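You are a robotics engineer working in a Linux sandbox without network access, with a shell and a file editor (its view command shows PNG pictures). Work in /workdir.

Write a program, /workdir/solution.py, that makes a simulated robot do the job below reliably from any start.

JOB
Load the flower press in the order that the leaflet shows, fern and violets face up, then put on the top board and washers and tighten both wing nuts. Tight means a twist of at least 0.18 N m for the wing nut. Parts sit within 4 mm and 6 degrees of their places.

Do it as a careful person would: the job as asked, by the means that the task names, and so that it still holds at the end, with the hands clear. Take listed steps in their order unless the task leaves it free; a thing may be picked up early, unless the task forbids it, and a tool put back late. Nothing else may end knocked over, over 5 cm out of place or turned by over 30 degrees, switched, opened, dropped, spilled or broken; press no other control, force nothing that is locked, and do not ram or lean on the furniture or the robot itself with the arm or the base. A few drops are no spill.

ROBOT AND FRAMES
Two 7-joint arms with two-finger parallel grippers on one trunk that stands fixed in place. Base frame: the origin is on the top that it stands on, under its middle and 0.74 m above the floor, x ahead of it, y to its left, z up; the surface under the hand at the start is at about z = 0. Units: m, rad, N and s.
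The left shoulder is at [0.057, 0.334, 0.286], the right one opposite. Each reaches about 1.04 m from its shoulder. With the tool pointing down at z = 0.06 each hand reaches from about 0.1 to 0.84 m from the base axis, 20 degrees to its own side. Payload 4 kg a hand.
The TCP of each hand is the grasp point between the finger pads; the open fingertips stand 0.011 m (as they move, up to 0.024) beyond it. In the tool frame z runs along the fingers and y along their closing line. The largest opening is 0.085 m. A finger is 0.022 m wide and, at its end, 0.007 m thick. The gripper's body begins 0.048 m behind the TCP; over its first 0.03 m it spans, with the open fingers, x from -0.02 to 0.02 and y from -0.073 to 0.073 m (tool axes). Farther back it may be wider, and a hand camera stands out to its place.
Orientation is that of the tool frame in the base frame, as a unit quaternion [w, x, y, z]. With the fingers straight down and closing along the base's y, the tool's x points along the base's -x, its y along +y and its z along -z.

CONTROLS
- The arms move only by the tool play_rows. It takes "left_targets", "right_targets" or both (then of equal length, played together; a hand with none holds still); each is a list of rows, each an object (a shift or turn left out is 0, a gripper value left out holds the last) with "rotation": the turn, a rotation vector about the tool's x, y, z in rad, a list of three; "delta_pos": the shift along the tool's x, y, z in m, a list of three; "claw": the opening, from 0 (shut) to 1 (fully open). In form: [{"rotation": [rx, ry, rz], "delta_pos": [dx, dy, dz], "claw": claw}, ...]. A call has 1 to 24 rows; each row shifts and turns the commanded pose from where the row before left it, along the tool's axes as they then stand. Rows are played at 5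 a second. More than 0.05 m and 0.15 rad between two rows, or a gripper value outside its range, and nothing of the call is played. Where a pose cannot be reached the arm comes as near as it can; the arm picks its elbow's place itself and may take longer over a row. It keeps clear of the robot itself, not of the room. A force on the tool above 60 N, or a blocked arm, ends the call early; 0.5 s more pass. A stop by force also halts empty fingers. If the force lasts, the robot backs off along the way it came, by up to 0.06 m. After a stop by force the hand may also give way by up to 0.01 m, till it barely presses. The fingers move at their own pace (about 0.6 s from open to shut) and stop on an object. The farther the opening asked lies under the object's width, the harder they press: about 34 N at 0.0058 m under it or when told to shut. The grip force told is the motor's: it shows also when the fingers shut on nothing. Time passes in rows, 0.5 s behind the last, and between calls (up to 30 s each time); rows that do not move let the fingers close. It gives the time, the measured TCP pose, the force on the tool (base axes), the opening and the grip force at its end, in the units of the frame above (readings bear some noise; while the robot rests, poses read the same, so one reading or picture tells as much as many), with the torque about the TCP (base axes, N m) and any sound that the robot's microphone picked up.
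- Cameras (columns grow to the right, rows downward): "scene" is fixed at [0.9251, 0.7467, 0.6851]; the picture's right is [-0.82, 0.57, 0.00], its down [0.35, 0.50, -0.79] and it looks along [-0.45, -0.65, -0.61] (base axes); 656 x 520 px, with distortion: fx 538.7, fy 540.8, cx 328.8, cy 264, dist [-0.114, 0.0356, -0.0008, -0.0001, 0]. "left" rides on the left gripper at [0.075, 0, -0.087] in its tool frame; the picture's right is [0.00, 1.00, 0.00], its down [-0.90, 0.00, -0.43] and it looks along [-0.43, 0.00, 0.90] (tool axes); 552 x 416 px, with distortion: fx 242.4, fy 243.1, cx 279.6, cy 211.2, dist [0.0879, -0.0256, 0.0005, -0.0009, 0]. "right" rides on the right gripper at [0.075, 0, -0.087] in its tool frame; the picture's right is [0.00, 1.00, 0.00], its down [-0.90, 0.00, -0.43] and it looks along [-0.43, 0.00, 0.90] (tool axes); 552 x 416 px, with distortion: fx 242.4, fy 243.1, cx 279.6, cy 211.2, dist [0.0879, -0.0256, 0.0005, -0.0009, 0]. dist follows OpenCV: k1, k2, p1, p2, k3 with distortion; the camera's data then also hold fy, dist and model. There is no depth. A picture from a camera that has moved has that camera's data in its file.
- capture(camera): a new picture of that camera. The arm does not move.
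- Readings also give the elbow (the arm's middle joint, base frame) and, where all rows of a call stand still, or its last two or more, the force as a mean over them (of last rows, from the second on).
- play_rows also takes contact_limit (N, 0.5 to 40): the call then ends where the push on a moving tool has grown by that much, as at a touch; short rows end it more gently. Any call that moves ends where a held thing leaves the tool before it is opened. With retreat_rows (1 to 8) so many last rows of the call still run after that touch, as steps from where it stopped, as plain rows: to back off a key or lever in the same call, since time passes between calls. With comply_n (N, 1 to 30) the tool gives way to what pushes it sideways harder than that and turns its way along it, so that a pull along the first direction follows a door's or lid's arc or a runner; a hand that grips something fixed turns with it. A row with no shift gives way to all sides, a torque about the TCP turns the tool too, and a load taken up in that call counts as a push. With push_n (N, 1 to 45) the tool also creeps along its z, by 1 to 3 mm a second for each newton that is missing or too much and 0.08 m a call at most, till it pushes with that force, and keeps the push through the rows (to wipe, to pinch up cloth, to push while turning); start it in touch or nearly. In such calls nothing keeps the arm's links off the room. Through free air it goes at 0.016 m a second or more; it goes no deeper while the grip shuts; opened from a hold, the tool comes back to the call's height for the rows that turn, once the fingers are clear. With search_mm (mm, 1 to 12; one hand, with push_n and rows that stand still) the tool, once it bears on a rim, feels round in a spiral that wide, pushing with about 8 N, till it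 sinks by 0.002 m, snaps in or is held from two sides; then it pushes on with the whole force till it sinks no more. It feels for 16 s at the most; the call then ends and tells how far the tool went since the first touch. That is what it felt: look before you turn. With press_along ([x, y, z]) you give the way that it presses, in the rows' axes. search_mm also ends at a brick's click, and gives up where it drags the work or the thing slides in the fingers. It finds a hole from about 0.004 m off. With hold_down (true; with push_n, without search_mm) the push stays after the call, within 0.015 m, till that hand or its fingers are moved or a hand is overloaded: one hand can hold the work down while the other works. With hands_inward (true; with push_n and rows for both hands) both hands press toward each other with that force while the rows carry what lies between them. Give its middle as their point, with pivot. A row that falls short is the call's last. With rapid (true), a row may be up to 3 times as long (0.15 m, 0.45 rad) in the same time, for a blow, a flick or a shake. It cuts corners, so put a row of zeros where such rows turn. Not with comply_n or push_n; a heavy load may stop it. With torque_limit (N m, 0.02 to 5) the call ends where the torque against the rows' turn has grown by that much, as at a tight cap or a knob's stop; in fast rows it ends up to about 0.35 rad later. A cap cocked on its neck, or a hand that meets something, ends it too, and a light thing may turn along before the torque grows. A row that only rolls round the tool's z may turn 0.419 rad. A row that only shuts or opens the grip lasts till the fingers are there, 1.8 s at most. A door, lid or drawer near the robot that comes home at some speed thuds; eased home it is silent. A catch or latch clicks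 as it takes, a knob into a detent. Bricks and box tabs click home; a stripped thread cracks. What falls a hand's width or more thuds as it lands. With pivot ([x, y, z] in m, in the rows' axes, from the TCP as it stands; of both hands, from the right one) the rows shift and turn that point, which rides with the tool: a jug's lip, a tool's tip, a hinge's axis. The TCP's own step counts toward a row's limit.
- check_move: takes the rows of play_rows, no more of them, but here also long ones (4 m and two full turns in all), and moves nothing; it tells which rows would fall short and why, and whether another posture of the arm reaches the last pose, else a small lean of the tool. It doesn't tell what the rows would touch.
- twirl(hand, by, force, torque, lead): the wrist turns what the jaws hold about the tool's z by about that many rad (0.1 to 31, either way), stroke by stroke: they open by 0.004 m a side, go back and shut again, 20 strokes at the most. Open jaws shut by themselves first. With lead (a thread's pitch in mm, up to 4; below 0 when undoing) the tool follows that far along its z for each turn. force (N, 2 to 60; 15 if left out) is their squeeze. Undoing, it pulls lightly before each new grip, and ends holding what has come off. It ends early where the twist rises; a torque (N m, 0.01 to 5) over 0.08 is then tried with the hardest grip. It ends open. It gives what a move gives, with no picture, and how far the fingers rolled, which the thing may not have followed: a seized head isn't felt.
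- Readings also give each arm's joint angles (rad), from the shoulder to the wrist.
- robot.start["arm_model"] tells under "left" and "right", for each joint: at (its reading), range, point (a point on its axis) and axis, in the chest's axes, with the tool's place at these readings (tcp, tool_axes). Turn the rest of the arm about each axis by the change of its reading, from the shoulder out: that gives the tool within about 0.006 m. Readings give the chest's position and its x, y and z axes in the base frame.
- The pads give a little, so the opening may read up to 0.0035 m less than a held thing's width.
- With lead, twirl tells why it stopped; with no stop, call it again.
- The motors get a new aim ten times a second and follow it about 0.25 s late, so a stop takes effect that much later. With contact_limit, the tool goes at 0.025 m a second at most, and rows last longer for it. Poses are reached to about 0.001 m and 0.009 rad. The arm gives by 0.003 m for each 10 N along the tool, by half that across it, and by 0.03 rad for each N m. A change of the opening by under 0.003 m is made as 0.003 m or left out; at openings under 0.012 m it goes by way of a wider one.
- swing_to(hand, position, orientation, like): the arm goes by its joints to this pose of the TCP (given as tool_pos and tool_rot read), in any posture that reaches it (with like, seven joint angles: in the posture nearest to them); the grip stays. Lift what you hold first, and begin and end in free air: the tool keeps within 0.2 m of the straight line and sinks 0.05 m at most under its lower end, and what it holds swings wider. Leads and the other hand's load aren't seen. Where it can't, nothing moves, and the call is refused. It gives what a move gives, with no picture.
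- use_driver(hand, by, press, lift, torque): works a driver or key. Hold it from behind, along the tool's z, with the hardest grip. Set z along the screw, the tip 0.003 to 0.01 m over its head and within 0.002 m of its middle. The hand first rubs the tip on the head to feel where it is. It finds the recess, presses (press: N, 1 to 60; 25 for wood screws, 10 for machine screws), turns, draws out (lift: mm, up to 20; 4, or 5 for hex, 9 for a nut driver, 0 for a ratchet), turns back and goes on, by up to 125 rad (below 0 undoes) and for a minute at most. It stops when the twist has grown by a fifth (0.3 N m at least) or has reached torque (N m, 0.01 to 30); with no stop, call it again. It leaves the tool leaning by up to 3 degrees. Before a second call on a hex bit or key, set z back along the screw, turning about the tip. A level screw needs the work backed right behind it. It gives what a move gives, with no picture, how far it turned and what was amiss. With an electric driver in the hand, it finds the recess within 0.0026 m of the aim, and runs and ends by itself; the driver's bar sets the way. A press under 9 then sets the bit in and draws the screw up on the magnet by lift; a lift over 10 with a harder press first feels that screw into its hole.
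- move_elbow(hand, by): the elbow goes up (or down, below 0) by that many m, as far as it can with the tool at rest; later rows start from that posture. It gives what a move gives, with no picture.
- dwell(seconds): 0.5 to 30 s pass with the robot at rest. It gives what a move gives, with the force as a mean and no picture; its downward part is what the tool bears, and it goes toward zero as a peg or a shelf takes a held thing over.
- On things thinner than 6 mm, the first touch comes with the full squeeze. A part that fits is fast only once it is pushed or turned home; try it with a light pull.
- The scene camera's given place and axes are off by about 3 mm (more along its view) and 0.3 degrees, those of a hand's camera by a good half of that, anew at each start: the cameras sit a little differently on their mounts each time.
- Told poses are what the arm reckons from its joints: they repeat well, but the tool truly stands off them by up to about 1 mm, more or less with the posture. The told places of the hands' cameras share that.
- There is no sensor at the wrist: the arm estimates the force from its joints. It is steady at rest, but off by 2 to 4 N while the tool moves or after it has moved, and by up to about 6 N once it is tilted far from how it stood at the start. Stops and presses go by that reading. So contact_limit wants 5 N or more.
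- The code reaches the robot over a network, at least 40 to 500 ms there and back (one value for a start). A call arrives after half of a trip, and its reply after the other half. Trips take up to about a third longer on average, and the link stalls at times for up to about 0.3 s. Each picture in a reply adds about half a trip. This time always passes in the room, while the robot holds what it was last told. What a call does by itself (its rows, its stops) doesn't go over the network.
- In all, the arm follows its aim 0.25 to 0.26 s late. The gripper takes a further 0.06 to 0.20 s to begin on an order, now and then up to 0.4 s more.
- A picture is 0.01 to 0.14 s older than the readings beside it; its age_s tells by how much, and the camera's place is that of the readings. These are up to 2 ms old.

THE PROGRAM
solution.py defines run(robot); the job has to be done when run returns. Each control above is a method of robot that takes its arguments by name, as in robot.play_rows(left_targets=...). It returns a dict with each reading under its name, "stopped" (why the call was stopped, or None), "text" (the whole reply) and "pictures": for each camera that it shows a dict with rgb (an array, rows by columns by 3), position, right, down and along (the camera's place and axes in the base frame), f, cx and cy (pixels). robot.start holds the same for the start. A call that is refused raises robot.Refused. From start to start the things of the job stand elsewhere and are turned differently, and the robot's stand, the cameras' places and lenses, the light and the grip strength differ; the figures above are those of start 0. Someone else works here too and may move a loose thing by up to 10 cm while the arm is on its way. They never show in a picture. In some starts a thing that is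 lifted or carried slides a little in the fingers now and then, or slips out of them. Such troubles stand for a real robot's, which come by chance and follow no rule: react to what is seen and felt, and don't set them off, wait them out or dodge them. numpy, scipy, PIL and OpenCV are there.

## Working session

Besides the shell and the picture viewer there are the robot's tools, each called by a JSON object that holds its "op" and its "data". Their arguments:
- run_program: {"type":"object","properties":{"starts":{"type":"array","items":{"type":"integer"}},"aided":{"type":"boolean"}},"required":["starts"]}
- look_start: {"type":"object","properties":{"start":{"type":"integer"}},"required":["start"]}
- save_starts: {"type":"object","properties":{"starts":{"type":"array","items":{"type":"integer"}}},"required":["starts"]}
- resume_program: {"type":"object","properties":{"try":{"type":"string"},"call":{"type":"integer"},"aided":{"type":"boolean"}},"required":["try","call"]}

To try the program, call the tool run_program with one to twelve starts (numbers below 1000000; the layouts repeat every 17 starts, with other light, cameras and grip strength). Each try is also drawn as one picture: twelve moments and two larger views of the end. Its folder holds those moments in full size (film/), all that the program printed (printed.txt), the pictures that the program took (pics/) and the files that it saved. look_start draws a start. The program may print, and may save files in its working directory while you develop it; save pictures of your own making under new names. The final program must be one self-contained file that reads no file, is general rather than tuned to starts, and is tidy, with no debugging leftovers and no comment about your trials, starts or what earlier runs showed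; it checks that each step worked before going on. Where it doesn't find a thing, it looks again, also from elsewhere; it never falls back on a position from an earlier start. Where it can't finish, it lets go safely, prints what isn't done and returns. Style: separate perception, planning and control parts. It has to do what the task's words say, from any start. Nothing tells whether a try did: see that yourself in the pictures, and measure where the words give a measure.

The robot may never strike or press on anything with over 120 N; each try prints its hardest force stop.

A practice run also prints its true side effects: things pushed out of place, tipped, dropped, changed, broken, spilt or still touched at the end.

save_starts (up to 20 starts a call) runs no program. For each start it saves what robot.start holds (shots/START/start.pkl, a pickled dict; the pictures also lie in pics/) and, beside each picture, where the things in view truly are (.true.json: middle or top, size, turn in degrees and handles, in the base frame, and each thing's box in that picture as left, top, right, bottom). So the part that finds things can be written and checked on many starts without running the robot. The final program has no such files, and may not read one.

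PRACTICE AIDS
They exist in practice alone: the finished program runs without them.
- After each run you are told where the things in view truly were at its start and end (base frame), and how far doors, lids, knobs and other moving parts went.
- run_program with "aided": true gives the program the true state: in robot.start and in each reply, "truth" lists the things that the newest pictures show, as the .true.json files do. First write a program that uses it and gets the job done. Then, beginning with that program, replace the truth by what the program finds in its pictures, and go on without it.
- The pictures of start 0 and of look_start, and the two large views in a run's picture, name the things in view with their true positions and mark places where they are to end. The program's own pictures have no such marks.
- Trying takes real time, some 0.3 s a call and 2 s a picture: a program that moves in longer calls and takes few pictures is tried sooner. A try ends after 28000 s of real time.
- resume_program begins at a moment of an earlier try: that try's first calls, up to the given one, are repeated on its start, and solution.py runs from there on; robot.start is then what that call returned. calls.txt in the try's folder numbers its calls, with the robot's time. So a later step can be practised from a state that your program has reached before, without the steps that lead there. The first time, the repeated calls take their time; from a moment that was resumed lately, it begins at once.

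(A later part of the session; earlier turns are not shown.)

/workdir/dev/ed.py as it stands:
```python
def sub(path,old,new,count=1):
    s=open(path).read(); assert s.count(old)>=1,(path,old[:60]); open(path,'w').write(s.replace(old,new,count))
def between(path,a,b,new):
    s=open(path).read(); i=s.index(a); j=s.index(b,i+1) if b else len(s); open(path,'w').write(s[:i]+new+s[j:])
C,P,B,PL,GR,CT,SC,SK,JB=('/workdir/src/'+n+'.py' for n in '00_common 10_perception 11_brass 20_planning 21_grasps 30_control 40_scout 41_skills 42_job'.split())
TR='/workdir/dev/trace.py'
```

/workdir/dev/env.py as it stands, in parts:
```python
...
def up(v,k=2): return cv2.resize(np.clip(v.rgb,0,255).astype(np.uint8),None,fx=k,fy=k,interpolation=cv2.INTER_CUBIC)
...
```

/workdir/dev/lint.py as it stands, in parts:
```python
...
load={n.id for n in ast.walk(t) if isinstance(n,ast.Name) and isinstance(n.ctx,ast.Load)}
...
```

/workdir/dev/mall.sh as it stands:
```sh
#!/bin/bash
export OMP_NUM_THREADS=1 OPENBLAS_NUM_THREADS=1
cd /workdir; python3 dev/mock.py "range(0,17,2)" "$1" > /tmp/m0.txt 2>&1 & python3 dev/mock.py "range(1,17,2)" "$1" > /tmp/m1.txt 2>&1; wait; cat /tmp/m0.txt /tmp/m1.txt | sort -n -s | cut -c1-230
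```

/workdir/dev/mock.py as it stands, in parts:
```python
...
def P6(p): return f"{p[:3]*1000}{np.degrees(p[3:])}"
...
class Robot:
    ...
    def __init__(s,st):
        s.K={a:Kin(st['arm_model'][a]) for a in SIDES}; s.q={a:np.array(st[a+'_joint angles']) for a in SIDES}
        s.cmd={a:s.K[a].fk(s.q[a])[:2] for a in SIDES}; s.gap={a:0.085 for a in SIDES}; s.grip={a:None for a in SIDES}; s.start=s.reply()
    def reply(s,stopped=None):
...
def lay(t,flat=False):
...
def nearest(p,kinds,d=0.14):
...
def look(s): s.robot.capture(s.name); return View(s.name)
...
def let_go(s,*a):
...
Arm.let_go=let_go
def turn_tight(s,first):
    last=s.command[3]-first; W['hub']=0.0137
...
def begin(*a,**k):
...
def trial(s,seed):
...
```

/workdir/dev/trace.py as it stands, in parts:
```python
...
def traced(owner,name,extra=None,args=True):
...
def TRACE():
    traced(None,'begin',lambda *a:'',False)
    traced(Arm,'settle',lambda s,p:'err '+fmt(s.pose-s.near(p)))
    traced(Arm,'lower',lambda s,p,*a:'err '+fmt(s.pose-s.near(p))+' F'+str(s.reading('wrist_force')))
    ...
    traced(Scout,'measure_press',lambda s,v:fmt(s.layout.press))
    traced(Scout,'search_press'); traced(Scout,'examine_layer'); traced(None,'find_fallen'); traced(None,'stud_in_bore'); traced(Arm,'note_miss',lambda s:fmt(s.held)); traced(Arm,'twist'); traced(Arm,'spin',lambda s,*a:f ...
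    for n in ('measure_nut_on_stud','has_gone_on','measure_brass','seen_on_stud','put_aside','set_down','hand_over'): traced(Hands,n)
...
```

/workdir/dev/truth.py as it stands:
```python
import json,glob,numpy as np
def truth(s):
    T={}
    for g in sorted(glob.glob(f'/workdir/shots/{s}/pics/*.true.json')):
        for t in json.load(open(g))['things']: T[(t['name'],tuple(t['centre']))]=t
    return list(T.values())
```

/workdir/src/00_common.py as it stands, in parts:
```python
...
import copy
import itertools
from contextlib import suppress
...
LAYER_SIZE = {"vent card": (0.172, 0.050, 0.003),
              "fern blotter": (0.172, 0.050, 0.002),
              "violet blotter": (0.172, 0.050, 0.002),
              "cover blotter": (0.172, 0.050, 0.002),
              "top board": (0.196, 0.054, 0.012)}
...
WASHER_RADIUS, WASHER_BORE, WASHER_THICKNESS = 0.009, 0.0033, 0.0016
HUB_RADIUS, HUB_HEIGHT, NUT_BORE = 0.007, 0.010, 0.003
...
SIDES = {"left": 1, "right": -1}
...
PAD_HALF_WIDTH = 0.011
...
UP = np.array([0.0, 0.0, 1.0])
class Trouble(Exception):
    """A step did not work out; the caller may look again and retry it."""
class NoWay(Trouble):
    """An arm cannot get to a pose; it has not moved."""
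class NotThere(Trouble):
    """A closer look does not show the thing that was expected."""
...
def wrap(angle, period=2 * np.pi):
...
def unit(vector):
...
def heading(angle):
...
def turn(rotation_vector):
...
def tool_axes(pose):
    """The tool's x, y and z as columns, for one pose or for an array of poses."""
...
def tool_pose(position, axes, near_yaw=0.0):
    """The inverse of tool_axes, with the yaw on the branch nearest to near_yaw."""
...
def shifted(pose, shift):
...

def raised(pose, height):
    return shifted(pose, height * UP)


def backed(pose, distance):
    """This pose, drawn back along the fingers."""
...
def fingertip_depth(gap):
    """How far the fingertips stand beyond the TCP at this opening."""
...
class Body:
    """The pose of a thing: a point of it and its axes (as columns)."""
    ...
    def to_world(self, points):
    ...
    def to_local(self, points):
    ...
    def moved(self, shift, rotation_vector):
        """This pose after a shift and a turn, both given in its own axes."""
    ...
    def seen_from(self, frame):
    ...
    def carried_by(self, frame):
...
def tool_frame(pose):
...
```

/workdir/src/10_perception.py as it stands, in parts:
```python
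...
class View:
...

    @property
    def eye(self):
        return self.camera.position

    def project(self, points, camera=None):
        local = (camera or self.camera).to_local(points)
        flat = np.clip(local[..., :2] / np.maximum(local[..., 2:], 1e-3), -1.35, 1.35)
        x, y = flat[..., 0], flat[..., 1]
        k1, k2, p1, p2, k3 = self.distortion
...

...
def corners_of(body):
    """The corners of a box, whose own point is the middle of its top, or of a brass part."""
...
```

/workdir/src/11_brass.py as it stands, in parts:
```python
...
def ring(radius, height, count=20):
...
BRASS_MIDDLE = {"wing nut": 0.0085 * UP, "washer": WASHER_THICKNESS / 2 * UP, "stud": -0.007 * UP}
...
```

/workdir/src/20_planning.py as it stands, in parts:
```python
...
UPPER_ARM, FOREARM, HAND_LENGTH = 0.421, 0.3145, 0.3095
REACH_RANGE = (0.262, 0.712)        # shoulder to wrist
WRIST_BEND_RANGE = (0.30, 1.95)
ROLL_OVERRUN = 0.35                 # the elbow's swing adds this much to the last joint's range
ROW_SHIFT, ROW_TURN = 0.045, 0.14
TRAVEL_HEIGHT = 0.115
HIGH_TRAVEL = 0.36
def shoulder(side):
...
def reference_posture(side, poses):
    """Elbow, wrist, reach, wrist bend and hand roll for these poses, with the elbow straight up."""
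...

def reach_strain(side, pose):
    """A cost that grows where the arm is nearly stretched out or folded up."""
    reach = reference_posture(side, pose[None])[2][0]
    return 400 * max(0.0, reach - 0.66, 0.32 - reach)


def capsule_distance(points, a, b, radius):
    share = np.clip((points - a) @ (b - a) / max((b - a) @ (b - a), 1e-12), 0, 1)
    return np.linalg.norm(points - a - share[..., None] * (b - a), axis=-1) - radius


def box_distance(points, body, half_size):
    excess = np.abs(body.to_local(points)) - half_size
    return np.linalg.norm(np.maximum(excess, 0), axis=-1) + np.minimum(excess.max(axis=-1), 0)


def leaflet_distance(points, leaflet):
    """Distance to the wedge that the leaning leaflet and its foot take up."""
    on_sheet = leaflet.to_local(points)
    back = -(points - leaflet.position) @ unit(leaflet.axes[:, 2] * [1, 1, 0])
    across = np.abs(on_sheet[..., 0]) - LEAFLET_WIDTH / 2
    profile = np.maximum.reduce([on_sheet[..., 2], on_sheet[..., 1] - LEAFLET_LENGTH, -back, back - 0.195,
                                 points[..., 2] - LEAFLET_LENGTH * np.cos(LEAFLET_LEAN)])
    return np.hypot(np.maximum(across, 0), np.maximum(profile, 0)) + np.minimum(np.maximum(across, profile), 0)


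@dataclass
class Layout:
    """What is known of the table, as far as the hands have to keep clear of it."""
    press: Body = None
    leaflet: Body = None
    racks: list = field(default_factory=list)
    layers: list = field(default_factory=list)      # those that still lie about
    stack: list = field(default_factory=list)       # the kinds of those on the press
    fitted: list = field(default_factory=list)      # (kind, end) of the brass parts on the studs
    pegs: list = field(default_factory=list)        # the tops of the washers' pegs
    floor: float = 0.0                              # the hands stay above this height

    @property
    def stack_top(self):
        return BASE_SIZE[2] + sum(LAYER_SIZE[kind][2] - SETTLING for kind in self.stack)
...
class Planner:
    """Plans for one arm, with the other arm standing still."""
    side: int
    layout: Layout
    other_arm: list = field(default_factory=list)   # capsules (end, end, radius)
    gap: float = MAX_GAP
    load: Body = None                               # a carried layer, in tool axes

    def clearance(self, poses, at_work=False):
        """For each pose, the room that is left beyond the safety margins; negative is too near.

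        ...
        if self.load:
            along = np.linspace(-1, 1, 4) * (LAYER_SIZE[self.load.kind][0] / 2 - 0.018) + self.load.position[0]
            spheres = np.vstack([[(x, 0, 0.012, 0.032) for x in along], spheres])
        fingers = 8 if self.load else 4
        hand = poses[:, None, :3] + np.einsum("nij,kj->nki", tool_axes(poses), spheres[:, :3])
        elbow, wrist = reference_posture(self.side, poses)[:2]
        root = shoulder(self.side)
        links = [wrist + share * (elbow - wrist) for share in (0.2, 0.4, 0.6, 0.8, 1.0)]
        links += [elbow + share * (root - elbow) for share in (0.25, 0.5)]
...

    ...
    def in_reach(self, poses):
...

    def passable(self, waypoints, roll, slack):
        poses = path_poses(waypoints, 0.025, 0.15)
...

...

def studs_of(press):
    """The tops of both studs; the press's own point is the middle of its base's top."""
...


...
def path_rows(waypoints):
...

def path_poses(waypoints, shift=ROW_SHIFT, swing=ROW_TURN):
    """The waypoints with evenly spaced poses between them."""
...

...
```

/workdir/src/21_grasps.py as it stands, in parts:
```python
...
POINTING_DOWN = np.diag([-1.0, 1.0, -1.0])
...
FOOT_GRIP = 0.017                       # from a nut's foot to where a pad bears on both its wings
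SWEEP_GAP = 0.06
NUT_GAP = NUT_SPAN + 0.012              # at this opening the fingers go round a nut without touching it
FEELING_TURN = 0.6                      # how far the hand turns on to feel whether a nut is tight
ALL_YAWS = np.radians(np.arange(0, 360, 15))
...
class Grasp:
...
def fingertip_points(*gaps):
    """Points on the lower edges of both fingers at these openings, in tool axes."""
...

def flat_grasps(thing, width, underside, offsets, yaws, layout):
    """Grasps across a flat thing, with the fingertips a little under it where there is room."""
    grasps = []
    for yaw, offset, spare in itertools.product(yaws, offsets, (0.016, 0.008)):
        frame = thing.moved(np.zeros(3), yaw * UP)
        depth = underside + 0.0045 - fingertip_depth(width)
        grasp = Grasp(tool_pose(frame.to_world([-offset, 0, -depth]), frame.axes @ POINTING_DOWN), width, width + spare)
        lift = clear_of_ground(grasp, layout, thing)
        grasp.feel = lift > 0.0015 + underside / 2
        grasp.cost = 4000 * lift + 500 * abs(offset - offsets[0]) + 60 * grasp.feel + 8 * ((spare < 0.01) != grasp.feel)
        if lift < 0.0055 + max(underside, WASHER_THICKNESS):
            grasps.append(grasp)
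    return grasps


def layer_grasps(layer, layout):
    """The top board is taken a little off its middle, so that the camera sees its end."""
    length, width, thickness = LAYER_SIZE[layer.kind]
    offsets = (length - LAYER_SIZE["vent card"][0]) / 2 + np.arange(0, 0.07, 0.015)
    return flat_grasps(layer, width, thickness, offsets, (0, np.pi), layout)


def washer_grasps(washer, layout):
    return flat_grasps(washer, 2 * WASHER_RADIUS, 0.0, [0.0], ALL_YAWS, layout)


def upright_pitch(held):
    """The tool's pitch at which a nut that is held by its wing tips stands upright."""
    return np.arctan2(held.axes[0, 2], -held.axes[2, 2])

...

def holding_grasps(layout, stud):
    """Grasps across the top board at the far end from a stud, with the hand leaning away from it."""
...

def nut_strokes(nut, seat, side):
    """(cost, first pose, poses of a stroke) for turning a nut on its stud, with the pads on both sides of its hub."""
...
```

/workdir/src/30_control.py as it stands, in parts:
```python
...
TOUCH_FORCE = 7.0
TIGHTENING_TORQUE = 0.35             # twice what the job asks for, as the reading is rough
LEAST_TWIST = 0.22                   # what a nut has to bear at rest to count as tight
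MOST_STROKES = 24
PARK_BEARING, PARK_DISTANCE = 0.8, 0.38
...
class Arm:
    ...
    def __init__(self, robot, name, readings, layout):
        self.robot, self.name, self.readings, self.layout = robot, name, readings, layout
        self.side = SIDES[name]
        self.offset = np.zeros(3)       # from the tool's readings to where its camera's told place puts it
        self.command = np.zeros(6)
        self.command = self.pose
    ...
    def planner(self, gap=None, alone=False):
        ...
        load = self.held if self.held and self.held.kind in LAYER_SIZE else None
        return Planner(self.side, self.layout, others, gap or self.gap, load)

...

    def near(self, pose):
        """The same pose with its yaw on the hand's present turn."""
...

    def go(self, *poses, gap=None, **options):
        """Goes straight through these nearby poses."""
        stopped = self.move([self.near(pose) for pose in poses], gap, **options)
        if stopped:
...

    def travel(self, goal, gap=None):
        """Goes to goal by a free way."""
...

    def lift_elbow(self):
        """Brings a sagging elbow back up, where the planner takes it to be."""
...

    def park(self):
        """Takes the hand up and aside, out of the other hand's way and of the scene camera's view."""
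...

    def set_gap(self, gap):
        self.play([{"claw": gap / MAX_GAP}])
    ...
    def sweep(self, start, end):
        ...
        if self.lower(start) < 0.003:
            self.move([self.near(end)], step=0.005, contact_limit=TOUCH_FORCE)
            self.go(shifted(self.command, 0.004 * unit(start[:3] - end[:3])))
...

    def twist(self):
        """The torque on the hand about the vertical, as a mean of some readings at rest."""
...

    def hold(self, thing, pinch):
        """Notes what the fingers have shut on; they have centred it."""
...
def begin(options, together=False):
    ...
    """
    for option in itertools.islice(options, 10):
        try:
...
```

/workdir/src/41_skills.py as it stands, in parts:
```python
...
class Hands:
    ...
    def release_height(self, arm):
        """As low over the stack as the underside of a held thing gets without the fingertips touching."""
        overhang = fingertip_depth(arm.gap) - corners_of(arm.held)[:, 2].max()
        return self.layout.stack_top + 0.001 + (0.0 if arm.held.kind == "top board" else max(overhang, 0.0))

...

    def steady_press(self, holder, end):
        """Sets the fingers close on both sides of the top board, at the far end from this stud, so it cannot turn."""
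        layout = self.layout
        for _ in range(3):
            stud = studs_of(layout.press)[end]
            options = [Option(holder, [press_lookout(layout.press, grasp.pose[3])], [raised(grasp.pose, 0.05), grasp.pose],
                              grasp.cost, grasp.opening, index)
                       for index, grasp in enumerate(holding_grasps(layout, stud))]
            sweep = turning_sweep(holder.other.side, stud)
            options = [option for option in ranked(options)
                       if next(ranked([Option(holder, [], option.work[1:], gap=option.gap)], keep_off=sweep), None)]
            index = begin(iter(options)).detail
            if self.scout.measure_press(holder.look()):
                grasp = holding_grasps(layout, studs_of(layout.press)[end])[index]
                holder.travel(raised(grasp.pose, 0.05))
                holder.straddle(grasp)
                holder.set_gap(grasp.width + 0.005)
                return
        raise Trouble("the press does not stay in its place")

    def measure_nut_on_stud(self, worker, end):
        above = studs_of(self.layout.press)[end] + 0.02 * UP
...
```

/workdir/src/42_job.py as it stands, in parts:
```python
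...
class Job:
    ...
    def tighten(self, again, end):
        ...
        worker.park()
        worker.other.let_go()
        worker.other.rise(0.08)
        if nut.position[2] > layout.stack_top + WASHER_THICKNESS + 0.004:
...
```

```bash
cd /workdir && cp -r src src_bak2 && python3 - <<'E'
exec(open('/workdir/dev/ed.py').read())
sub(PL,'''REACH_RANGE = (0.262, 0.712)        # shoulder to wrist
WRIST_BEND_RANGE = (0.30, 1.95)
ROLL_OVERRUN = 0.35                 # the elbow's swing adds this much to the last joint's range
''','''REACH_RANGE = (0.262, 0.726)        # shoulder to wrist
WRIST_BEND_RANGE = (0.25, 1.95)
LEAST_BENDS = np.array([0.07, 0.18])    # with shoulder or wrist any straighter, the joints may flip over
''')
sub(PL,'''def reach_strain(side, pose):
    """A cost that grows where the arm is nearly stretched out or folded up."""
    reach = reference_posture(side, pose[None])[2][0]
    return 400 * max(0.0, reach - 0.66, 0.32 - reach)
''','''def reach_strain(side, pose):
    """A cost that grows where the arm is nearly stretched out or folded up."""
    reach = reference_posture(side, pose[None])[2][0]
    return 400 * max(0.0, reach - 0.66, 0.32 - reach) + 2000 * max(0.0, reach - 0.712)


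class Kinematics:
    """Predicts an arm's joint angles: they follow the tool by the smallest change that does it."""

    def __init__(self, model, chest):
        self.at, self.limits = np.array(model["at"]), np.transpose(model["range"])
        self.points, self.hinges = np.add(chest, model["point"]), unit(np.array(model["axis"]))
        self.tool = Body(np.add(chest, model["tcp"]), Rotation.from_matrix(np.transpose(model["tool_axes"])).as_matrix())

    def forward(self, joints):
        """The tool's frame, a point on each joint's axis, and these axes."""
        link, points, hinges = Body(np.zeros(3), np.eye(3)), [], []
        for point, hinge, angle in zip(self.points, self.hinges, joints - self.at):
            points.append(link.to_world(point))
            hinges.append(link.axes @ hinge)
            axes = link.axes @ turn(angle * hinge)
            link = Body(points[-1] - axes @ point, axes)
        return self.tool.carried_by(link), np.array(points), np.array(hinges)

    def solve(self, joints, goal):
        """The joint angles near these that put the tool at goal, and the elbow's place; None if there are none."""
        for _ in range(8):
            tool, points, hinges = self.forward(joints)
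            error = np.concatenate([goal.position - tool.position, cv2.Rodrigues(goal.axes @ tool.axes.T)[0].ravel()])
            if np.abs(error).max() < 0.002:
                return joints, points[3]
            jacobian = np.vstack([np.cross(hinges, tool.position - points).T, hinges.T])
            for _ in range(2):
                step = jacobian.T @ np.linalg.solve(jacobian @ jacobian.T + 2e-5 * np.eye(6), error)
                jacobian = jacobian * ((joints + step > self.limits[0]) & (joints + step < self.limits[1]))
            joints = np.clip(joints + step * min(1.0, 0.25 / np.abs(step).max()), *self.limits)
        return None

    def follow(self, joints, poses):
        """The joint angles after these poses and the elbow's place at each; None if the arm would not get along."""
        least, elbows = np.where(joints[[1, 5]] > 0, np.minimum(LEAST_BENDS, joints[[1, 5]] - 0.02), -np.inf), []
        for position, axes in zip(poses[:, :3], tool_axes(poses)):
            solution = self.solve(joints, Body(position, axes))
            if solution is None or (solution[0][[1, 5]] < least).any():
                return None
            joints = solution[0]
            elbows.append(solution[1])
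        return joints, np.array(elbows)
''')
sub(PL,'''    side: int
    layout: Layout
''','''    side: int
    kinematics: Kinematics
    layout: Layout
''')
sub(PL,'''    def clearance(self, poses, at_work=False):''','''    def clearance(self, poses, at_work=False, elbows=None):''')
sub(PL,'''            along = np.linspace(-1, 1, 4) * (LAYER_SIZE[self.load.kind][0] / 2 - 0.018) + self.load.position[0]
            spheres = np.vstack([[(x, 0, 0.012, 0.032) for x in along], spheres])
''','''            along = np.linspace(-1, 1, 4) * (LAYER_SIZE[self.load.kind][0] / 2 - 0.018)
            spheres = np.vstack([[(*self.load.to_world([x, 0, 0.003]), 0.032) for x in along], spheres])
''')
sub(PL,'''        root = shoulder(self.side)
        links = [wrist''','''        elbow, root = elbow if elbows is None else elbows, shoulder(self.side)
        links = [wrist''')
between(PL,'    def passable(self','def studs_of','''    def passage(self, waypoints, joints, slack, at_work=False):
        """The joint angles at the end of these waypoints, or None if the way is not free."""
        poses = path_poses(waypoints, 0.025, 0.15)
        if self.clearance(poses, at_work).min() < slack:
            return None
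        followed = self.kinematics.follow(joints, poses)
        return followed[0] if followed and self.clearance(poses, at_work, followed[1]).min() > slack - 0.006 else None

    def detours(self, start, end):
        """Lists of waypoints that may lead from start to end."""
        ways = [[]] + [[raised(pose, max(0.0, height - pose[2])) for pose in (start, end)]
                       for height in (TRAVEL_HEIGHT, 0.2, HIGH_TRAVEL)]
        level = max(start[2], end[2], TRAVEL_HEIGHT)
        for place in itertools.product((0.3, 0.42, 0.55), (-0.36, -0.18, 0.0, 0.18, 0.36), (level, HIGH_TRAVEL)):
            early, late = (np.array([*place, pose[3], 0, 0]) for pose in (start, end))
            if self.in_reach(early)[0]:
                ways += [[(early + late) / 2], [early], [late], [early, late],
                         [raised(start, place[2] - start[2]), (early + late) / 2, raised(end, place[2] - end[2])]]
        way_out, way_in = self.step_out(start), self.step_out(end)
        return ways + [way_out + way + way_in for way in ways if way_out or way_in]

    def step_out(self, pose):
        """For a cramped pose, a list with the roomiest pose near it; else an empty one."""
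        around = [backed(pose, 0.08)] + [shifted(pose, shift) for up in (0.0, 0.05) for shift in ring(0.06, up, 8)]
        room = np.where(self.in_reach(around), self.clearance(around), -np.inf)
        return [around[room.argmax()]] * int(self.clearance(pose)[0] < min(0.02, room.max()))

    def routes(self, start, joints, goal, tries=12):
        """Yields free ways from start to goal, the quickest first, each with the joint angles at its end."""
        slack = min(0.0, self.clearance([start, goal]).min() - 0.001)
        bearings = [np.arctan2(*(pose[:3] - shoulder(self.side))[1::-1]) for pose in (start, goal)]
        options = []
        for winding in (-1, 0, 1):
            end = np.array([*goal[:3], start[3] + wrap(goal[3] - start[3]) + 2 * np.pi * winding, *goal[4:]])
            last_joint = abs(joints[6] - self.side * (end[3] - start[3] - wrap(bearings[1] - bearings[0])))
            if last_joint < np.pi + 1.6:
                ways = sorted(([start, *way, end] for way in self.detours(start, end)), key=path_cost)
                free = (way for way in ways if self.clearance(path_poses(way, 0.04, 0.3)).min() > slack)
                options.append(zip(itertools.repeat(25 * max(0.0, last_joint - 2.5)), itertools.islice(free, tries)))
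        for _, way in heapq.merge(*options, key=lambda option: option[0] + path_cost(option[1])):
            end_joints = self.passage(way, joints, slack)
            if end_joints is not None:
                yield way[1:], end_joints

    def can_work(self, start, joints, work):
        """Whether the arm gets from start straight through these poses among the things on the table."""
        waypoints = list(itertools.accumulate(work, near_to, initial=start))
        slack = min(0.0, self.clearance(waypoints, at_work=True).min()) - 0.004
        return self.passage(waypoints, joints, slack, at_work=True) is not None

    def approaches(self, start, joints, free, work):
        """Yields ways to the first of the free poses from which the arm can go on to the others and do the work."""
        for way, end_joints in itertools.islice(self.routes(start, joints, free[0]), 4):
            if (next(self.approaches(way[-1], end_joints, free[1:], work), None) if free[1:]
                    else self.can_work(way[-1], end_joints, work)):
                yield way


''')
sub(PL,'''def path_poses(''','''def path_cost(waypoints):
    return path_rows(waypoints) + 2 * len(waypoints)


def path_poses(''')
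sub(C,"import itertools","import heapq\nimport itertools")
sub(C,'''def raised(pose''','''def near_to(start, pose):
    """The same pose with its yaw on the turn that start is on."""
    return np.array([*pose[:3], start[3] + wrap(pose[3] - start[3]), *pose[4:]])


def raised(pose''')
# control
sub(CT,'''        self.side = SIDES[name]
''','''        self.side = SIDES[name]
        self.kinematics = Kinematics(readings["arm_model"][name], readings["chest position"])
''')
sub(CT,'''    @property
    def roll(self):
        return np.pi - self.reading("joint angles")[6]
''','''    @property
    def joints(self):
        return np.array(self.reading("joint angles"))

    @property
    def roll(self):
        return np.pi - self.joints[6]
''')
sub(CT,"return Planner(self.side, self.layout, others, gap or self.gap, load)","return Planner(self.side, self.kinematics, self.layout, others, gap or self.gap, load)")
between(CT,'    def near(self, pose)','    def go(self','')
s=open(CT).read().replace('self.near(pose)','near_to(self.command, pose)').replace('self.near(end)','near_to(self.command, end)'); open(CT,'w').write(s)
s=open(TR).read().replace('s.near(p)','near_to(s.command,p)'); open(TR,'w').write(s)
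between(CT,'    def travel(self','    def lift_elbow','''    def approaches(self, free, work=(), gap=None, alone=False):
        return self.planner(max(self.gap, gap or 0.0), alone).approaches(self.command, self.joints, free, work)

    def travel(self, *free, work=(), gap=None):
        """Goes to the first of these poses by a free way, and such that it can go on to the others and to the work."""
        self.lift_elbow()
        for waypoints in self.approaches(free, work, gap):
            if self.can_follow(waypoints):
                stopped = self.move(waypoints, gap)
                if stopped:
                    raise Trouble(f"the {self.name} arm was stopped: {stopped}")
                return
        raise NoWay(f"the {self.name} arm finds no free way")

''')
between(CT,'    def park(self)','    def set_gap','''    def park(self, on_its_own=False):
        """Takes the hand up and aside, out of the other hand's way and of the scene camera's view."""
        if self.parked:
            return
        bearing = self.side * PARK_BEARING
        place = (shoulder(self.side) + PARK_DISTANCE * heading(bearing)) * [1, 1, 0] + HIGH_TRAVEL * UP
        for roll in (np.clip(self.roll, 2.0, 2 * np.pi - 2.0), np.pi, self.roll):
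            with suppress(NoWay):
                self.travel(np.array([*place, bearing + self.side * roll, 0, 0]))
                self.parked = True
                return
        if on_its_own or self.other.parked:
            raise NoWay(f"the {self.name} arm cannot get out of the way")
        self.other.park(on_its_own=True)
        self.park()

''')
between(CT,'    for option in itertools.islice(options, 10)',None,'''    for option in itertools.islice(options, 40):
        arm = option.arm
        with suppress(NoWay):
            if not together and not arm.other.parked:
                if not next(arm.approaches(option.free, option.work, option.gap, alone=True), None):
                    continue
                arm.other.park()
            arm.travel(*option.free, work=option.work, gap=option.gap)
            return option
    raise NoWay("no arm can get there")
''')
# grasps
between(GR,'def flat_grasps','def upright_pitch','''def flat_grasps(thing, width, underside, offsets, yaws, layout):
    """Grasps across a flat thing, with the fingertips a little under it where there is room."""
    grasps = []
    for yaw, offset, pitch, spare in itertools.product(yaws, offsets, (0, 0.17, -0.17, 0.34, -0.34), (0.016, 0.008)):
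        frame, corner = thing.moved(np.zeros(3), yaw * UP), PAD_HALF_WIDTH * abs(np.sin(pitch))
        tips = frame.to_world([-offset, 0, corner / 2 - underside - 0.0045])
        pose = tool_pose(tips, frame.axes @ POINTING_DOWN @ turn([0, pitch, 0]))
        grasp = Grasp(backed(pose, fingertip_depth(width)), width, width + spare)
        lift = clear_of_ground(grasp, layout, thing)
        grasp.feel = lift + corner / 2 > 0.0015 + underside / 2
        grasp.cost = 4000 * lift + 500 * abs(offset - offsets[0]) + 90 * abs(pitch)
        grasp.cost += 60 * grasp.feel + 8 * ((spare < 0.01) != grasp.feel)
        if lift < 0.0055 + max(underside, WASHER_THICKNESS):
            grasps.append(grasp)
    return grasps


def layer_grasps(layer, layout):
    """The top board is taken a little off its middle, so that the camera sees its end."""
    length, width, thickness = LAYER_SIZE[layer.kind]
    offsets = (length - LAYER_SIZE["vent card"][0]) / 2 + np.arange(0, 0.07, 0.012)
    return flat_grasps(layer, width, thickness, offsets, (0, np.pi), layout)


def washer_grasps(washer, layout):
    return flat_grasps(washer, 2 * WASHER_RADIUS, 0.0, [0.0], ALL_YAWS, layout)


''')
sub(SK,'''        overhang = fingertip_depth(arm.gap) - corners_of(arm.held)[:, 2].max()
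''','''        underside = -LAYER_SIZE[arm.held.kind][2] if arm.held.kind in LAYER_SIZE else 0.0
        overhang = underside - arm.held.to_local(fingertip_points(arm.gap))[:, 2].min()
''')
M='/workdir/dev/mock.py'
sub(M,"s.start=s.reply()","s.start={**st,**s.reply()}")
sub(M,"def turn_tight(s,first):","""_sweep=Arm.sweep
def sweep(s,a,b):
    _sweep(s,a,b); t=nearest(a[:3],BRASS_MIDDLE,0.04); W['notes'].add('sweep')
    if t: t.position=t.position+0.7*(b-a)[:3]; lay(t)
Arm.sweep=sweep
def turn_tight(s,first):""")
E
grep -n "def corners_of" -A12 src/10_perception.py src/11_brass.py | head -30; grep -n "def ring" -A4 src/*.py; python3 dev/lint.py; dev/mall.sh [0]
```

```text
src/10_perception.py:277:def corners_of(body):
src/10_perception.py-278-    """The corners of a box, whose own point is the middle of its top, or of a brass part."""
src/10_perception.py-279-    if body.kind in BRASS_CORNERS:
src/10_perception.py-280-        return body.to_world(BRASS_CORNERS[body.kind])
src/10_perception.py-281-    return body.to_world(np.array(list(itertools.product((-0.5, 0.5), (-0.5, 0.5), (-1, 0)))) * BOX_SIZE[body.kind])
src/10_perception.py-282-
src/10_perception.py-283-
src/10_perception.py-284-def box_outline(kind, eye):
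src/10_perception.py-285-    """Points on the outline that a box shows to the eye, with the outward direction at each.
src/10_perception.py-286-
src/10_perception.py-287-    The top board's sides merge with its shadow, so only its top face counts. The closed press has
src/10_perception.py-288-    the sides of its base and the ends of its top board.
src/10_perception.py-289-    """
src/11_brass.py:7:def ring(radius, height, count=20):
src/11_brass.py-8-    angles = np.linspace(0, 2 * np.pi, count, endpoint=False)
src/11_brass.py-9-    return np.column_stack([radius * np.cos(angles), radius * np.sin(angles), np.full(count, height)])
src/11_brass.py-10-
src/11_brass.py-11-
undefined set()
unused set()
unknown attrs set()
long lines 16
Still running in the background as job /tmp/bash_jobs.1000/d69a558df250 (pid 10283).
```

```bash
cat /tmp/m0.txt /tmp/m1.txt | sort -n -s | cut -c1-230
```

```text
0 0 ok  t724 cpu11 chk66 sw0 y0.61 [] []
1 0 ok  t749 cpu13 chk71 sw0 y0.62 [] []
3 0 ok  t733 cpu12 chk68 sw0 y0.61 [] []
5 0 ok  t701 cpu10 chk62 sw0 y0.51 [] []
7 0 BAD t596 cpu12 chk65 sw0 y0.57 ['NoWay:steady_press'] ['Trouble: no arm can get there.']
9 0 ok  t787 cpu15 chk74 sw0 y0.57 ['sweep'] []
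11 0 ok  t762 cpu14 chk70 sw0 y0.51 [] []
13 0 BAD t591 cpu11 chk65 sw0 y0.51 ['NoWay:steady_press'] ['Trouble: no arm can get there.']
15 0 ok  t720 cpu10 chk65 sw0 y0.56 [] []
```

```bash
cd /workdir; kill -- -$(cat /tmp/bash_jobs.1000/d69a558df250/pid); export OMP_NUM_THREADS=1 OPENBLAS_NUM_THREADS=1; (timeout 60 python3 -u dev/mock.py "[2]" [0] -v > /tmp/v2.txt 2>&1 &  timeout 60 python3 -u dev/mock.py "[7]" [0] -v > /tmp/v7.txt 2>&1; wait); tail -12 /tmp/v2.txt | cut -c1-170; grep -m1 -B7 Trouble /tmp/v7.txt | cut -c1-170
```

```text
 411.1 shut left <wing nut [ 703. -243.   13.] y-84.0 t90.0 s0.00> [599.99 150.01 110.  ][270.   -45.83   0.  ] [-0.03  0.88  0.09  1.5  -1.    1.13 -0.85]
 423.5 begin carry_to_press left [403.  21. 115.][135.   0.   0.] c0 [ 0.67  0.58 -0.09  1.73  0.07  0.83 -0.01]
 430.6 let go left <wing nut [352.1  71.9  55. ] y-135.0 t0.0 s0.00> [352.09  71.91  83.41][135.   0.   0.]
 445.6 begin take_brass right [ 90.93 184.52  83.06][330.    20.05   0.  ] c14 [ 1.31  0.69 -0.    1.72 -0.53  0.7   1.72]
 448.0 !! begin take_brass
 463.6 begin take_brass right [ 76.67 165.93  83.06][315.    20.05   0.  ] c14 [ 1.39  0.62  0.05  1.89 -0.67  0.54  1.57]
 466.0 !! begin take_brass
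 468.9 begin view_of right [316.85  92.26 287.39][330.    11.46   0.  ] c2 [ 1.06  0.48  0.26  1.32 -0.32  1.41  1.86]
 472.2 begin take_brass right [ 90.93 184.52  83.06][330.    20.05   0.  ] c14 [ 1.35  0.69  0.06  1.73 -0.59  0.72  1.76]
 474.6 !! begin take_brass
 477.9 begin view_of right [414.76  20.35 287.39][330.    11.46   0.  ] c2 [ 0.83  0.53  0.3   1.25 -0.32  1.49  2.09]
 481.6 begin take_brass right [ 90.93 184.52  83.06][330.    20.05   0.  ] c14 [ 1.36  0.69  0.07  1.73 -0.6   0.73  1.77]
 433.6 let go left <wing nut [495.9  71.9  55. ] y135.0 t0.0 s0.00> [495.9   71.91  83.4 ][45.  0. -0.]
 438.9 begin steady_press left [445.  21. 115.][45.  0.  0.] c2 [ 0.17  0.83 -0.88  1.6   0.71  1.06  1.1 ]
 451.1 begin measure_nut_on_stud right [394.09 -99.91 154.  ][270.   0.   0.] c0 [ 0.39  0.44 -0.29  1.87  0.16  0.86  0.82]
 456.4 begin tighten_nut right [394.09 -29.91 118.46][201.58   0.     0.  ] c1 [ 0.76  0.55  0.04  1.78 -0.03  0.81 -0.32]
 562.6 tight right
 567.5 begin measure_nut_on_stud right [359.09  30.71 154.  ][120.   0.   0.] c0 [ 1.21  0.56  0.51  1.68 -0.32  0.98 -1.64]
 577.2 !! begin steady_press
Trouble: no arm can get there.
```

```bash
cd /workdir; export OMP_NUM_THREADS=1 OPENBLAS_NUM_THREADS=1; cat > dev/x1.py <<'E'
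exec(open('/workdir/dev/env.py').read())
D=pickle.load(open('/workdir/dev/lays.pkl','rb')); st=pickle.load(open('/workdir/shots/0/start.pkl','rb'))
K={s:Kinematics(st['arm_model'][n],st['chest position']) for n,s in SIDES.items()}
for s in eval(sys.argv[1]):
    a,b,c=D[s]; L=Layout(press=Body(*a),leaflet=Body(*b),racks=[Body(*r) for r in c]); L.stack=['vent card','fern blotter','cover blotter','vent card','violet blotter','cover blotter','vent card','top board']
    studs=studs_of(L.press)
    for end in (0,1):
        w=max((1,-1),key=lambda sd:(studs[end]-studs[1-end])@unit(shoulder(sd)-studs[end])); h=-w
        print('layout',s,'end',end,studs[end],'worker',w)
        for g in holding_grasps(L,studs[end]):
            P=Planner(h,K[h],L,[],g.opening); Q=Planner(h,K[h],Layout(),turning_sweep(w,studs[end]),g.opening)
            _,_,reach,bend,roll=reference_posture(h,np.array([g.pose,raised(g.pose,0.05)]))
            print('  ',np.round(g.pose[:3]*1000),np.round(np.degrees(g.pose[3:5])),'clear %.0f %.0f sweep %.0f'%(1000*P.clearance(g.pose,True)[0],1000*P.clearance(raised(g.pose,0.05))[0],1000*Q.clearance(g.pose,True)[0]),reach[0].round(2),bend,roll%(2*np.pi))
E
python3 dev/x1.py [7,14]
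```

```text
layout 7 end 0 [ 0.39 -0.03  0.06] worker -1
   [510.  86.  54.] [45. 35.] clear 12 28 sweep 21 0.59 [1.26 1.34] [0.72 0.77]
   [499.  75.  54.] [45. 35.] clear 9 26 sweep 5 0.58 [1.23 1.32] [0.73 0.78]
   [509.  85.  55.] [45. 28.] clear 13 29 sweep 4 0.57 [1.15 1.24] [0.78 0.83]
   [498.  74.  55.] [45. 28.] clear 12 26 sweep -12 0.57 [1.12 1.21] [0.79 0.84]
   [508.  84.  55.] [45. 21.] clear 15 29 sweep -12 0.56 [1.04 1.14] [0.87 0.91]
   [497.  73.  55.] [45. 21.] clear 15 26 sweep -28 0.55 [1.01 1.12] [0.88 0.93]
   [507.  83.  56.] [45. 14.] clear 16 28 sweep -28 0.54 [0.94 1.04] [0.98 1.02]
   [495.  71.  56.] [45. 14.] clear 16 27 sweep -44 0.54 [0.92 1.03] [1.   1.04]
   [510.  86.  54.] [225. -35.] clear 12 28 sweep 55 0.59 [1.26 1.34] [3.86 3.91]
   [499.  75.  54.] [225. -35.] clear 9 26 sweep 39 0.58 [1.23 1.32] [3.87 3.92]
   [509.  85.  55.] [225. -28.] clear 13 29 sweep 40 0.57 [1.15 1.24] [3.93 3.97]
   [498.  74.  55.] [225. -28.] clear 12 26 sweep 25 0.57 [1.12 1.21] [3.93 3.98]
   [508.  84.  55.] [225. -21.] clear 15 29 sweep 26 0.56 [1.04 1.14] [4.01 4.05]
   [497.  73.  55.] [225. -21.] clear 15 26 sweep 10 0.55 [1.01 1.12] [4.02 4.07]
   [507.  83.  56.] [225. -14.] clear 16 28 sweep 12 0.54 [0.94 1.04] [4.12 4.16]
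   [495.  71.  56.] [225. -14.] clear 16 27 sweep -4 0.54 [0.92 1.03] [4.14 4.18]
layout 7 end 1 [0.5  0.07 0.06] worker 1
   [380. -44.  54.] [ 45. -35.] clear 12 28 sweep 55 0.26 [0.61 0.39] [3.14 3.2 ]
   [391. -33.  54.] [ 45. -35.] clear 9 26 sweep 39 0.27 [0.56 0.35] [3.15 3.21]
   [381. -43.  55.] [ 45. -28.] clear 13 29 sweep 40 0.29 [0.31 0.11] [3.19 3.41]
   [392. -32.  55.] [ 45. -28.] clear 12 26 sweep 25 0.31 [0.27 0.09] [3.21 3.5 ]
   [382. -42.  55.] [ 45. -21.] clear 15 29 sweep 26 0.33 [0.05 0.14] [3.64 6.03]
   [393. -31.  55.] [ 45. -21.] clear 15 26 sweep 10 0.35 [0.03 0.17] [4.42 6.07]
   [383. -41.  56.] [ 45. -14.] clear 16 28 sweep 12 0.37 [0.2  0.36] [6.14 6.18]
   [395. -29.  56.] [ 45. -14.] clear 16 27 sweep -4 0.38 [0.23 0.39] [6.16 6.19]
   [380. -44.  54.] [225.  35.] clear 12 28 sweep 21 0.26 [0.61 0.39] [0.   0.05]
   [391. -33.  54.] [225.  35.] clear 9 26 sweep 5 0.27 [0.56 0.35] [0.01 0.06]
   [381. -43.  55.] [225.  28.] clear 13 29 sweep 4 0.29 [0.31 0.11] [0.05 0.27]
   [392. -32.  55.] [225.  28.] clear 12 26 sweep -12 0.31 [0.27 0.09] [0.06 0.36]
   [382. -42.  55.] [225.  21.] clear 15 29 sweep -12 0.33 [0.05 0.14] [0.5  2.89]
   [393. -31.  55.] [225.  21.] clear 15 26 sweep -28 0.35 [0.03 0.17] [1.28 2.93]
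   [383. -41.  56.] [225.  14.] clear 16 28 sweep -28 0.37 [0.2  0.36] [3.   3.04]
   [395. -29.  56.] [225.  14.] clear 16 27 sweep -44 0.38 [0.23 0.39] [3.02 3.05]
layout 14 end 0 [ 0.45 -0.04  0.06] worker -1
   [342.  80.  54.] [132.  35.] clear 5 28 sweep 21 0.21 [0.79 0.51] [6.23 0.04]
   [353.  69.  54.] [132.  35.] clear 9 26 sweep 5 0.22 [0.72 0.47] [6.25 0.06]
   [343.  79.  55.] [132.  28.] clear 13 29 sweep 4 0.24 [0.45 0.21] [0.02 0.24]
   [354.  67.  55.] [132.  28.] clear 12 26 sweep -12 0.26 [0.4  0.19] [0.04 0.28]
   [344.  78.  55.] [132.  21.] clear 15 29 sweep -12 0.28 [0.16 0.08] [0.2  2.24]
   [355.  66.  55.] [132.  21.] clear 15 26 sweep -28 0.3 [0.13 0.1 ] [0.28 2.44]
   [346.  77.  56.] [132.  14.] clear 16 28 sweep -28 0.32 [0.1  0.29] [2.68 2.9 ]
   [356.  65.  56.] [132.  14.] clear 16 27 sweep -44 0.33 [0.13 0.31] [2.78 2.92]
   [342.  80.  54.] [312. -35.] clear -31 -6 sweep 42 0.21 [0.79 0.51] [3.09 3.19]
   [353.  69.  54.] [312. -35.] clear -17 8 sweep 39 0.22 [0.72 0.47] [3.11 3.2 ]
   [343.  79.  55.] [312. -28.] clear -17 8 sweep 40 0.24 [0.45 0.21] [3.16 3.38]
   [354.  67.  55.] [312. -28.] clear -3 22 sweep 25 0.26 [0.4  0.19] [3.18 3.43]
   [344.  78.  55.] [312. -21.] clear -2 23 sweep 26 0.28 [0.16 0.08] [3.34 5.38]
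   [355.  66.  55.] [312. -21.] clear 12 26 sweep 10 0.3 [0.13 0.1 ] [3.42 5.58]
   [346.  77.  56.] [312. -14.] clear 13 28 sweep 12 0.32 [0.1  0.29] [5.82 6.04]
   [356.  65.  56.] [312. -14.] clear 16 27 sweep -4 0.33 [0.13 0.31] [5.92 6.06]
layout 14 end 1 [0.36 0.07 0.06] worker 1
   [466. -56.  54.] [132. -35.] clear 12 28 sweep 55 0.55 [1.12 1.2 ] [3.87 3.93]
   [455. -45.  54.] [132. -35.] clear 9 26 sweep 39 0.54 [1.1  1.18] [3.87 3.94]
   [465. -55.  55.] [132. -28.] clear 13 29 sweep 40 0.53 [1.02 1.11] [3.96 4.02]
   [454. -43.  55.] [132. -28.] clear 12 26 sweep 25 0.53 [0.99 1.09] [3.97 4.03]
   [464. -54.  55.] [132. -21.] clear 15 29 sweep 26 0.52 [0.92 1.03] [4.07 4.13]
   [453. -42.  55.] [132. -21.] clear 15 26 sweep 10 0.52 [0.9  1.01] [4.09 4.14]
   [462. -53.  56.] [132. -14.] clear 16 28 sweep 12 0.51 [0.84 0.95] [4.21 4.26]
   [452. -41.  56.] [132. -14.] clear 16 27 sweep -4 0.51 [0.82 0.94] [4.24 4.28]
   [466. -56.  54.] [312.  35.] clear 12 28 sweep 21 0.55 [1.12 1.2 ] [0.73 0.79]
   [455. -45.  54.] [312.  35.] clear 9 26 sweep 5 0.54 [1.1  1.18] [0.73 0.8 ]
   [465. -55.  55.] [312.  28.] clear 13 29 sweep 4 0.53 [1.02 1.11] [0.82 0.88]
   [454. -43.  55.] [312.  28.] clear 12 26 sweep -12 0.53 [0.99 1.09] [0.83 0.89]
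   [464. -54.  55.] [312.  21.] clear 15 29 sweep -12 0.52 [0.92 1.03] [0.93 0.98]
   [453. -42.  55.] [312.  21.] clear 15 26 sweep -28 0.52 [0.9  1.01] [0.94 1.  ]
   [462. -53.  56.] [312.  14.] clear 16 28 sweep -28 0.51 [0.84 0.95] [1.07 1.12]
   [452. -41.  56.] [312.  14.] clear 16 27 sweep -44 0.51 [0.82 0.94] [1.09 1.14]
```

```bash
cd /workdir; export OMP_NUM_THREADS=1 OPENBLAS_NUM_THREADS=1; python3 - <<'E'
exec(open('/workdir/dev/ed.py').read())
between(GR,'def holding_grasps','def nut_strokes','''def stop_poses(layout, stud):
    """(cost, pose) for fingers that keep the press from turning along with the nut on this stud.

    They stand beside the far end of the top board, on the side that it would swing to.
    """
    away = unit((layout.press.position - stud) * [1, 1, 0])
    aside, poses = np.cross(away, UP), []
    for yaw, pitch in itertools.product(layout.press.yaw + ALL_YAWS, (0, 0.25, -0.25, 0.5, -0.5)):
        pose = np.array([0, 0, 0, yaw, pitch, 0])
        points = fingertip_points(STOP_GAP) @ tool_axes(pose).T
        points = points[np.argsort(points @ aside)]
        bearing = points[points[:, 2] < points[:, 2].min() + 0.014][0]
        place = layout.press.position * [1, 1, 0] + 0.082 * away + (LAYER_SIZE["top board"][1] / 2 + 0.0025) * aside
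        if (bearing - points[0]) @ aside < 0.004:
            pose = shifted(pose, place + (layout.stack_top - 0.014) * UP - [*bearing[:2], points[:, 2].min()])
            poses.append((40 * tool_axes(pose)[:, 2] @ away + 10 * abs(pitch), pose))
    return poses


''')
sub(GR,"SWEEP_GAP = 0.06\n","SWEEP_GAP = 0.06\nSTOP_GAP = 0.006\n")
sub(GR,"FEELING_TURN = 0.6 ","FEELING_TURN = 0.6 ")
between(SK,'    def steady_press','    def measure_nut_on_stud','''    def steady_press(self, holder, end):
        """Sets the fingers of one hand as a stop for the press, clear of the hand that is to turn the nut."""
        layout = self.layout
        for _ in range(3):
            press, stud = layout.press, studs_of(layout.press)[end]
            stops = ranked([Option(holder, [], [pose], cost, STOP_GAP) for cost, pose in stop_poses(layout, stud)],
                           keep_off=turning_sweep(holder.other.side, stud))
            option = begin(ranked([Option(holder, [press_lookout(press, press.yaw + turned), raised(stop.work[0], 0.06)],
                                          stop.work, stop.cost, STOP_GAP) for stop in stops for turned in (0, np.pi)]))
            if self.scout.measure_press(holder.look()):
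                stop = tool_frame(option.work[0]).seen_from(press).carried_by(layout.press)
                pose = tool_pose(stop.position, stop.axes)
                holder.travel(raised(pose, 0.06), work=[pose])
                holder.straddle(Grasp(pose, STOP_GAP, STOP_GAP))
                return
        raise Trouble("the press does not stay in its place")

''')
sub(JB,"        worker.other.let_go()\n","")
# tightening
between(CT,'    def twist(self)','    def hold(self','''    def feels_tight(self, room, idle):
        """Turns on against a nut in small steps. Returns whether it then bears well over the twist that is asked for."""
        twists = []
        for _ in range(int(room / FEELING_STEP)):
            self.spin(FEELING_STEP)
            twists.append(self.twist - idle)
            if len(twists) >= 3 and not LOOSE_TWIST < np.mean(twists[-3:]) < TIGHT_TWIST:
                return np.mean(twists[-3:]) > LOOSE_TWIST
        return False

    def turn_tight(self, first_stroke):
        """Turns the nut between the fingers by half turns, pushing its wings, till it is tight."""
        last_yaw, idle = self.command[3] - first_stroke, [self.twist]
        for _ in range(MOST_STROKES):
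            if self.command[3] < last_yaw + 0.1:
                if self.spin(self.command[3] - last_yaw - np.pi, NUT_GAP):
                    raise Trouble("the hand cannot turn back round the wing nut")
                idle.append(self.twist)
            resisted = self.spin(self.command[3] - last_yaw, 0.0, torque_limit=TIGHT_TWIST)
            if self.gap < HUB_RADIUS:
                raise NotThere("there is no wing nut between the fingers")
            if resisted or self.gap > 2 * HUB_RADIUS + 0.0015 or self.twist - np.median(idle) > 2 * LOOSE_TWIST:
                if self.feels_tight(self.command[3] - last_yaw + FEELING_TURN, np.median(idle)):
                    return
            else:
                idle.append(self.twist)
        raise Trouble("the wing nut does not get tight")

''')
sub(CT,'''    @property
    def joints(self):''','''    @property
    def twist(self):
        return self.reading("wrist_torque")[2]

    @property
    def joints(self):''')
between(CT,'TIGHTENING_TORQUE =','MOST_STROKES','''TIGHT_TWIST = 0.35                   # twice what the job asks for, as the reading is rough
LOOSE_TWIST = 0.10
FEELING_STEP = 0.12
''')
sub(TR,"traced(Arm,'twist'); ","traced(Arm,'feels_tight'); ")
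E
cat dev/mock.py | grep -n "_begin" ; python3 dev/lint.py; timeout 200 python3 -u dev/mock.py "[7,14,13,6]" [0] 2>&1 | cut -c1-200
```

```text
154:_begin=begin
157:    try: o=_begin(*a,**k)
undefined set()
unused set()
unknown attrs set()
long lines 17
7 0 ok  t728 cpu12 chk66 sw0 y0.57 [] []
14 0 ok  t728 cpu12 chk66 sw0 y0.53 [] []
13 0 ok  t727 cpu12 chk66 sw0 y0.51 [] []
6 0 ok  t728 cpu12 chk66 sw0 y0.51 [] []
```

```bash
cd /workdir; export OMP_NUM_THREADS=1 OPENBLAS_NUM_THREADS=1; (timeout 150 python3 -u dev/mock.py "[8,10,12,16,4]" [0] 2>&1 | cut -c1-200) & cat > dev/x2.py <<'E'
src=open('/workdir/dev/mock.py').read().split('for seed in eval')[0]; exec(src)
_b=begin
def begin(options,*a,**k):
    options=list(itertools.islice(options,40))
    try: return _b(iter(options),*a,**k)
    except NoWay:
        print('NoWay',len(options))
        for o in options[:12]:
            P=o.arm.planner(o.gap); Q=o.arm.planner(o.gap,True)
            print(o.arm.name,o.arm.joints,[P6(p) for p in o.free+o.work[:1]],f'c{o.cost:.0f}',P.clearance(o.free)*1000,Q.clearance(o.free)*1000,o.work and P.clearance(o.work,True)*1000,len(list(itertools.islice(P.routes(o.arm.command,o.arm.joints,o.free[0]),3))))
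        os._exit(0)
import os
trial(int(sys.argv[1]),int(sys.argv[2]))
E
timeout 150 python3 -u dev/x2.py 2 0 | cut -c1-260; wait
```

```text
8 0 ok  t729 cpu10 chk66 sw0 y0.52 [] []
10 0 ok  t763 cpu13 chk70 sw0 y0.50 [] []
12 0 BAD t523 cpu12 chk76 sw0 y0.59 ['NoWay:measure_nut_on_stud'] ['Trouble: no arm can get there.']
16 0 BAD t659 cpu64 chk121 sw0 y0.58 ['NoWay:view_of', 'flipr'] ['Trouble: the next part is nowhere to be seen or out of reach']
4 0 ok  t721 cpu12 chk68 sw0 y0.56 [] []
```

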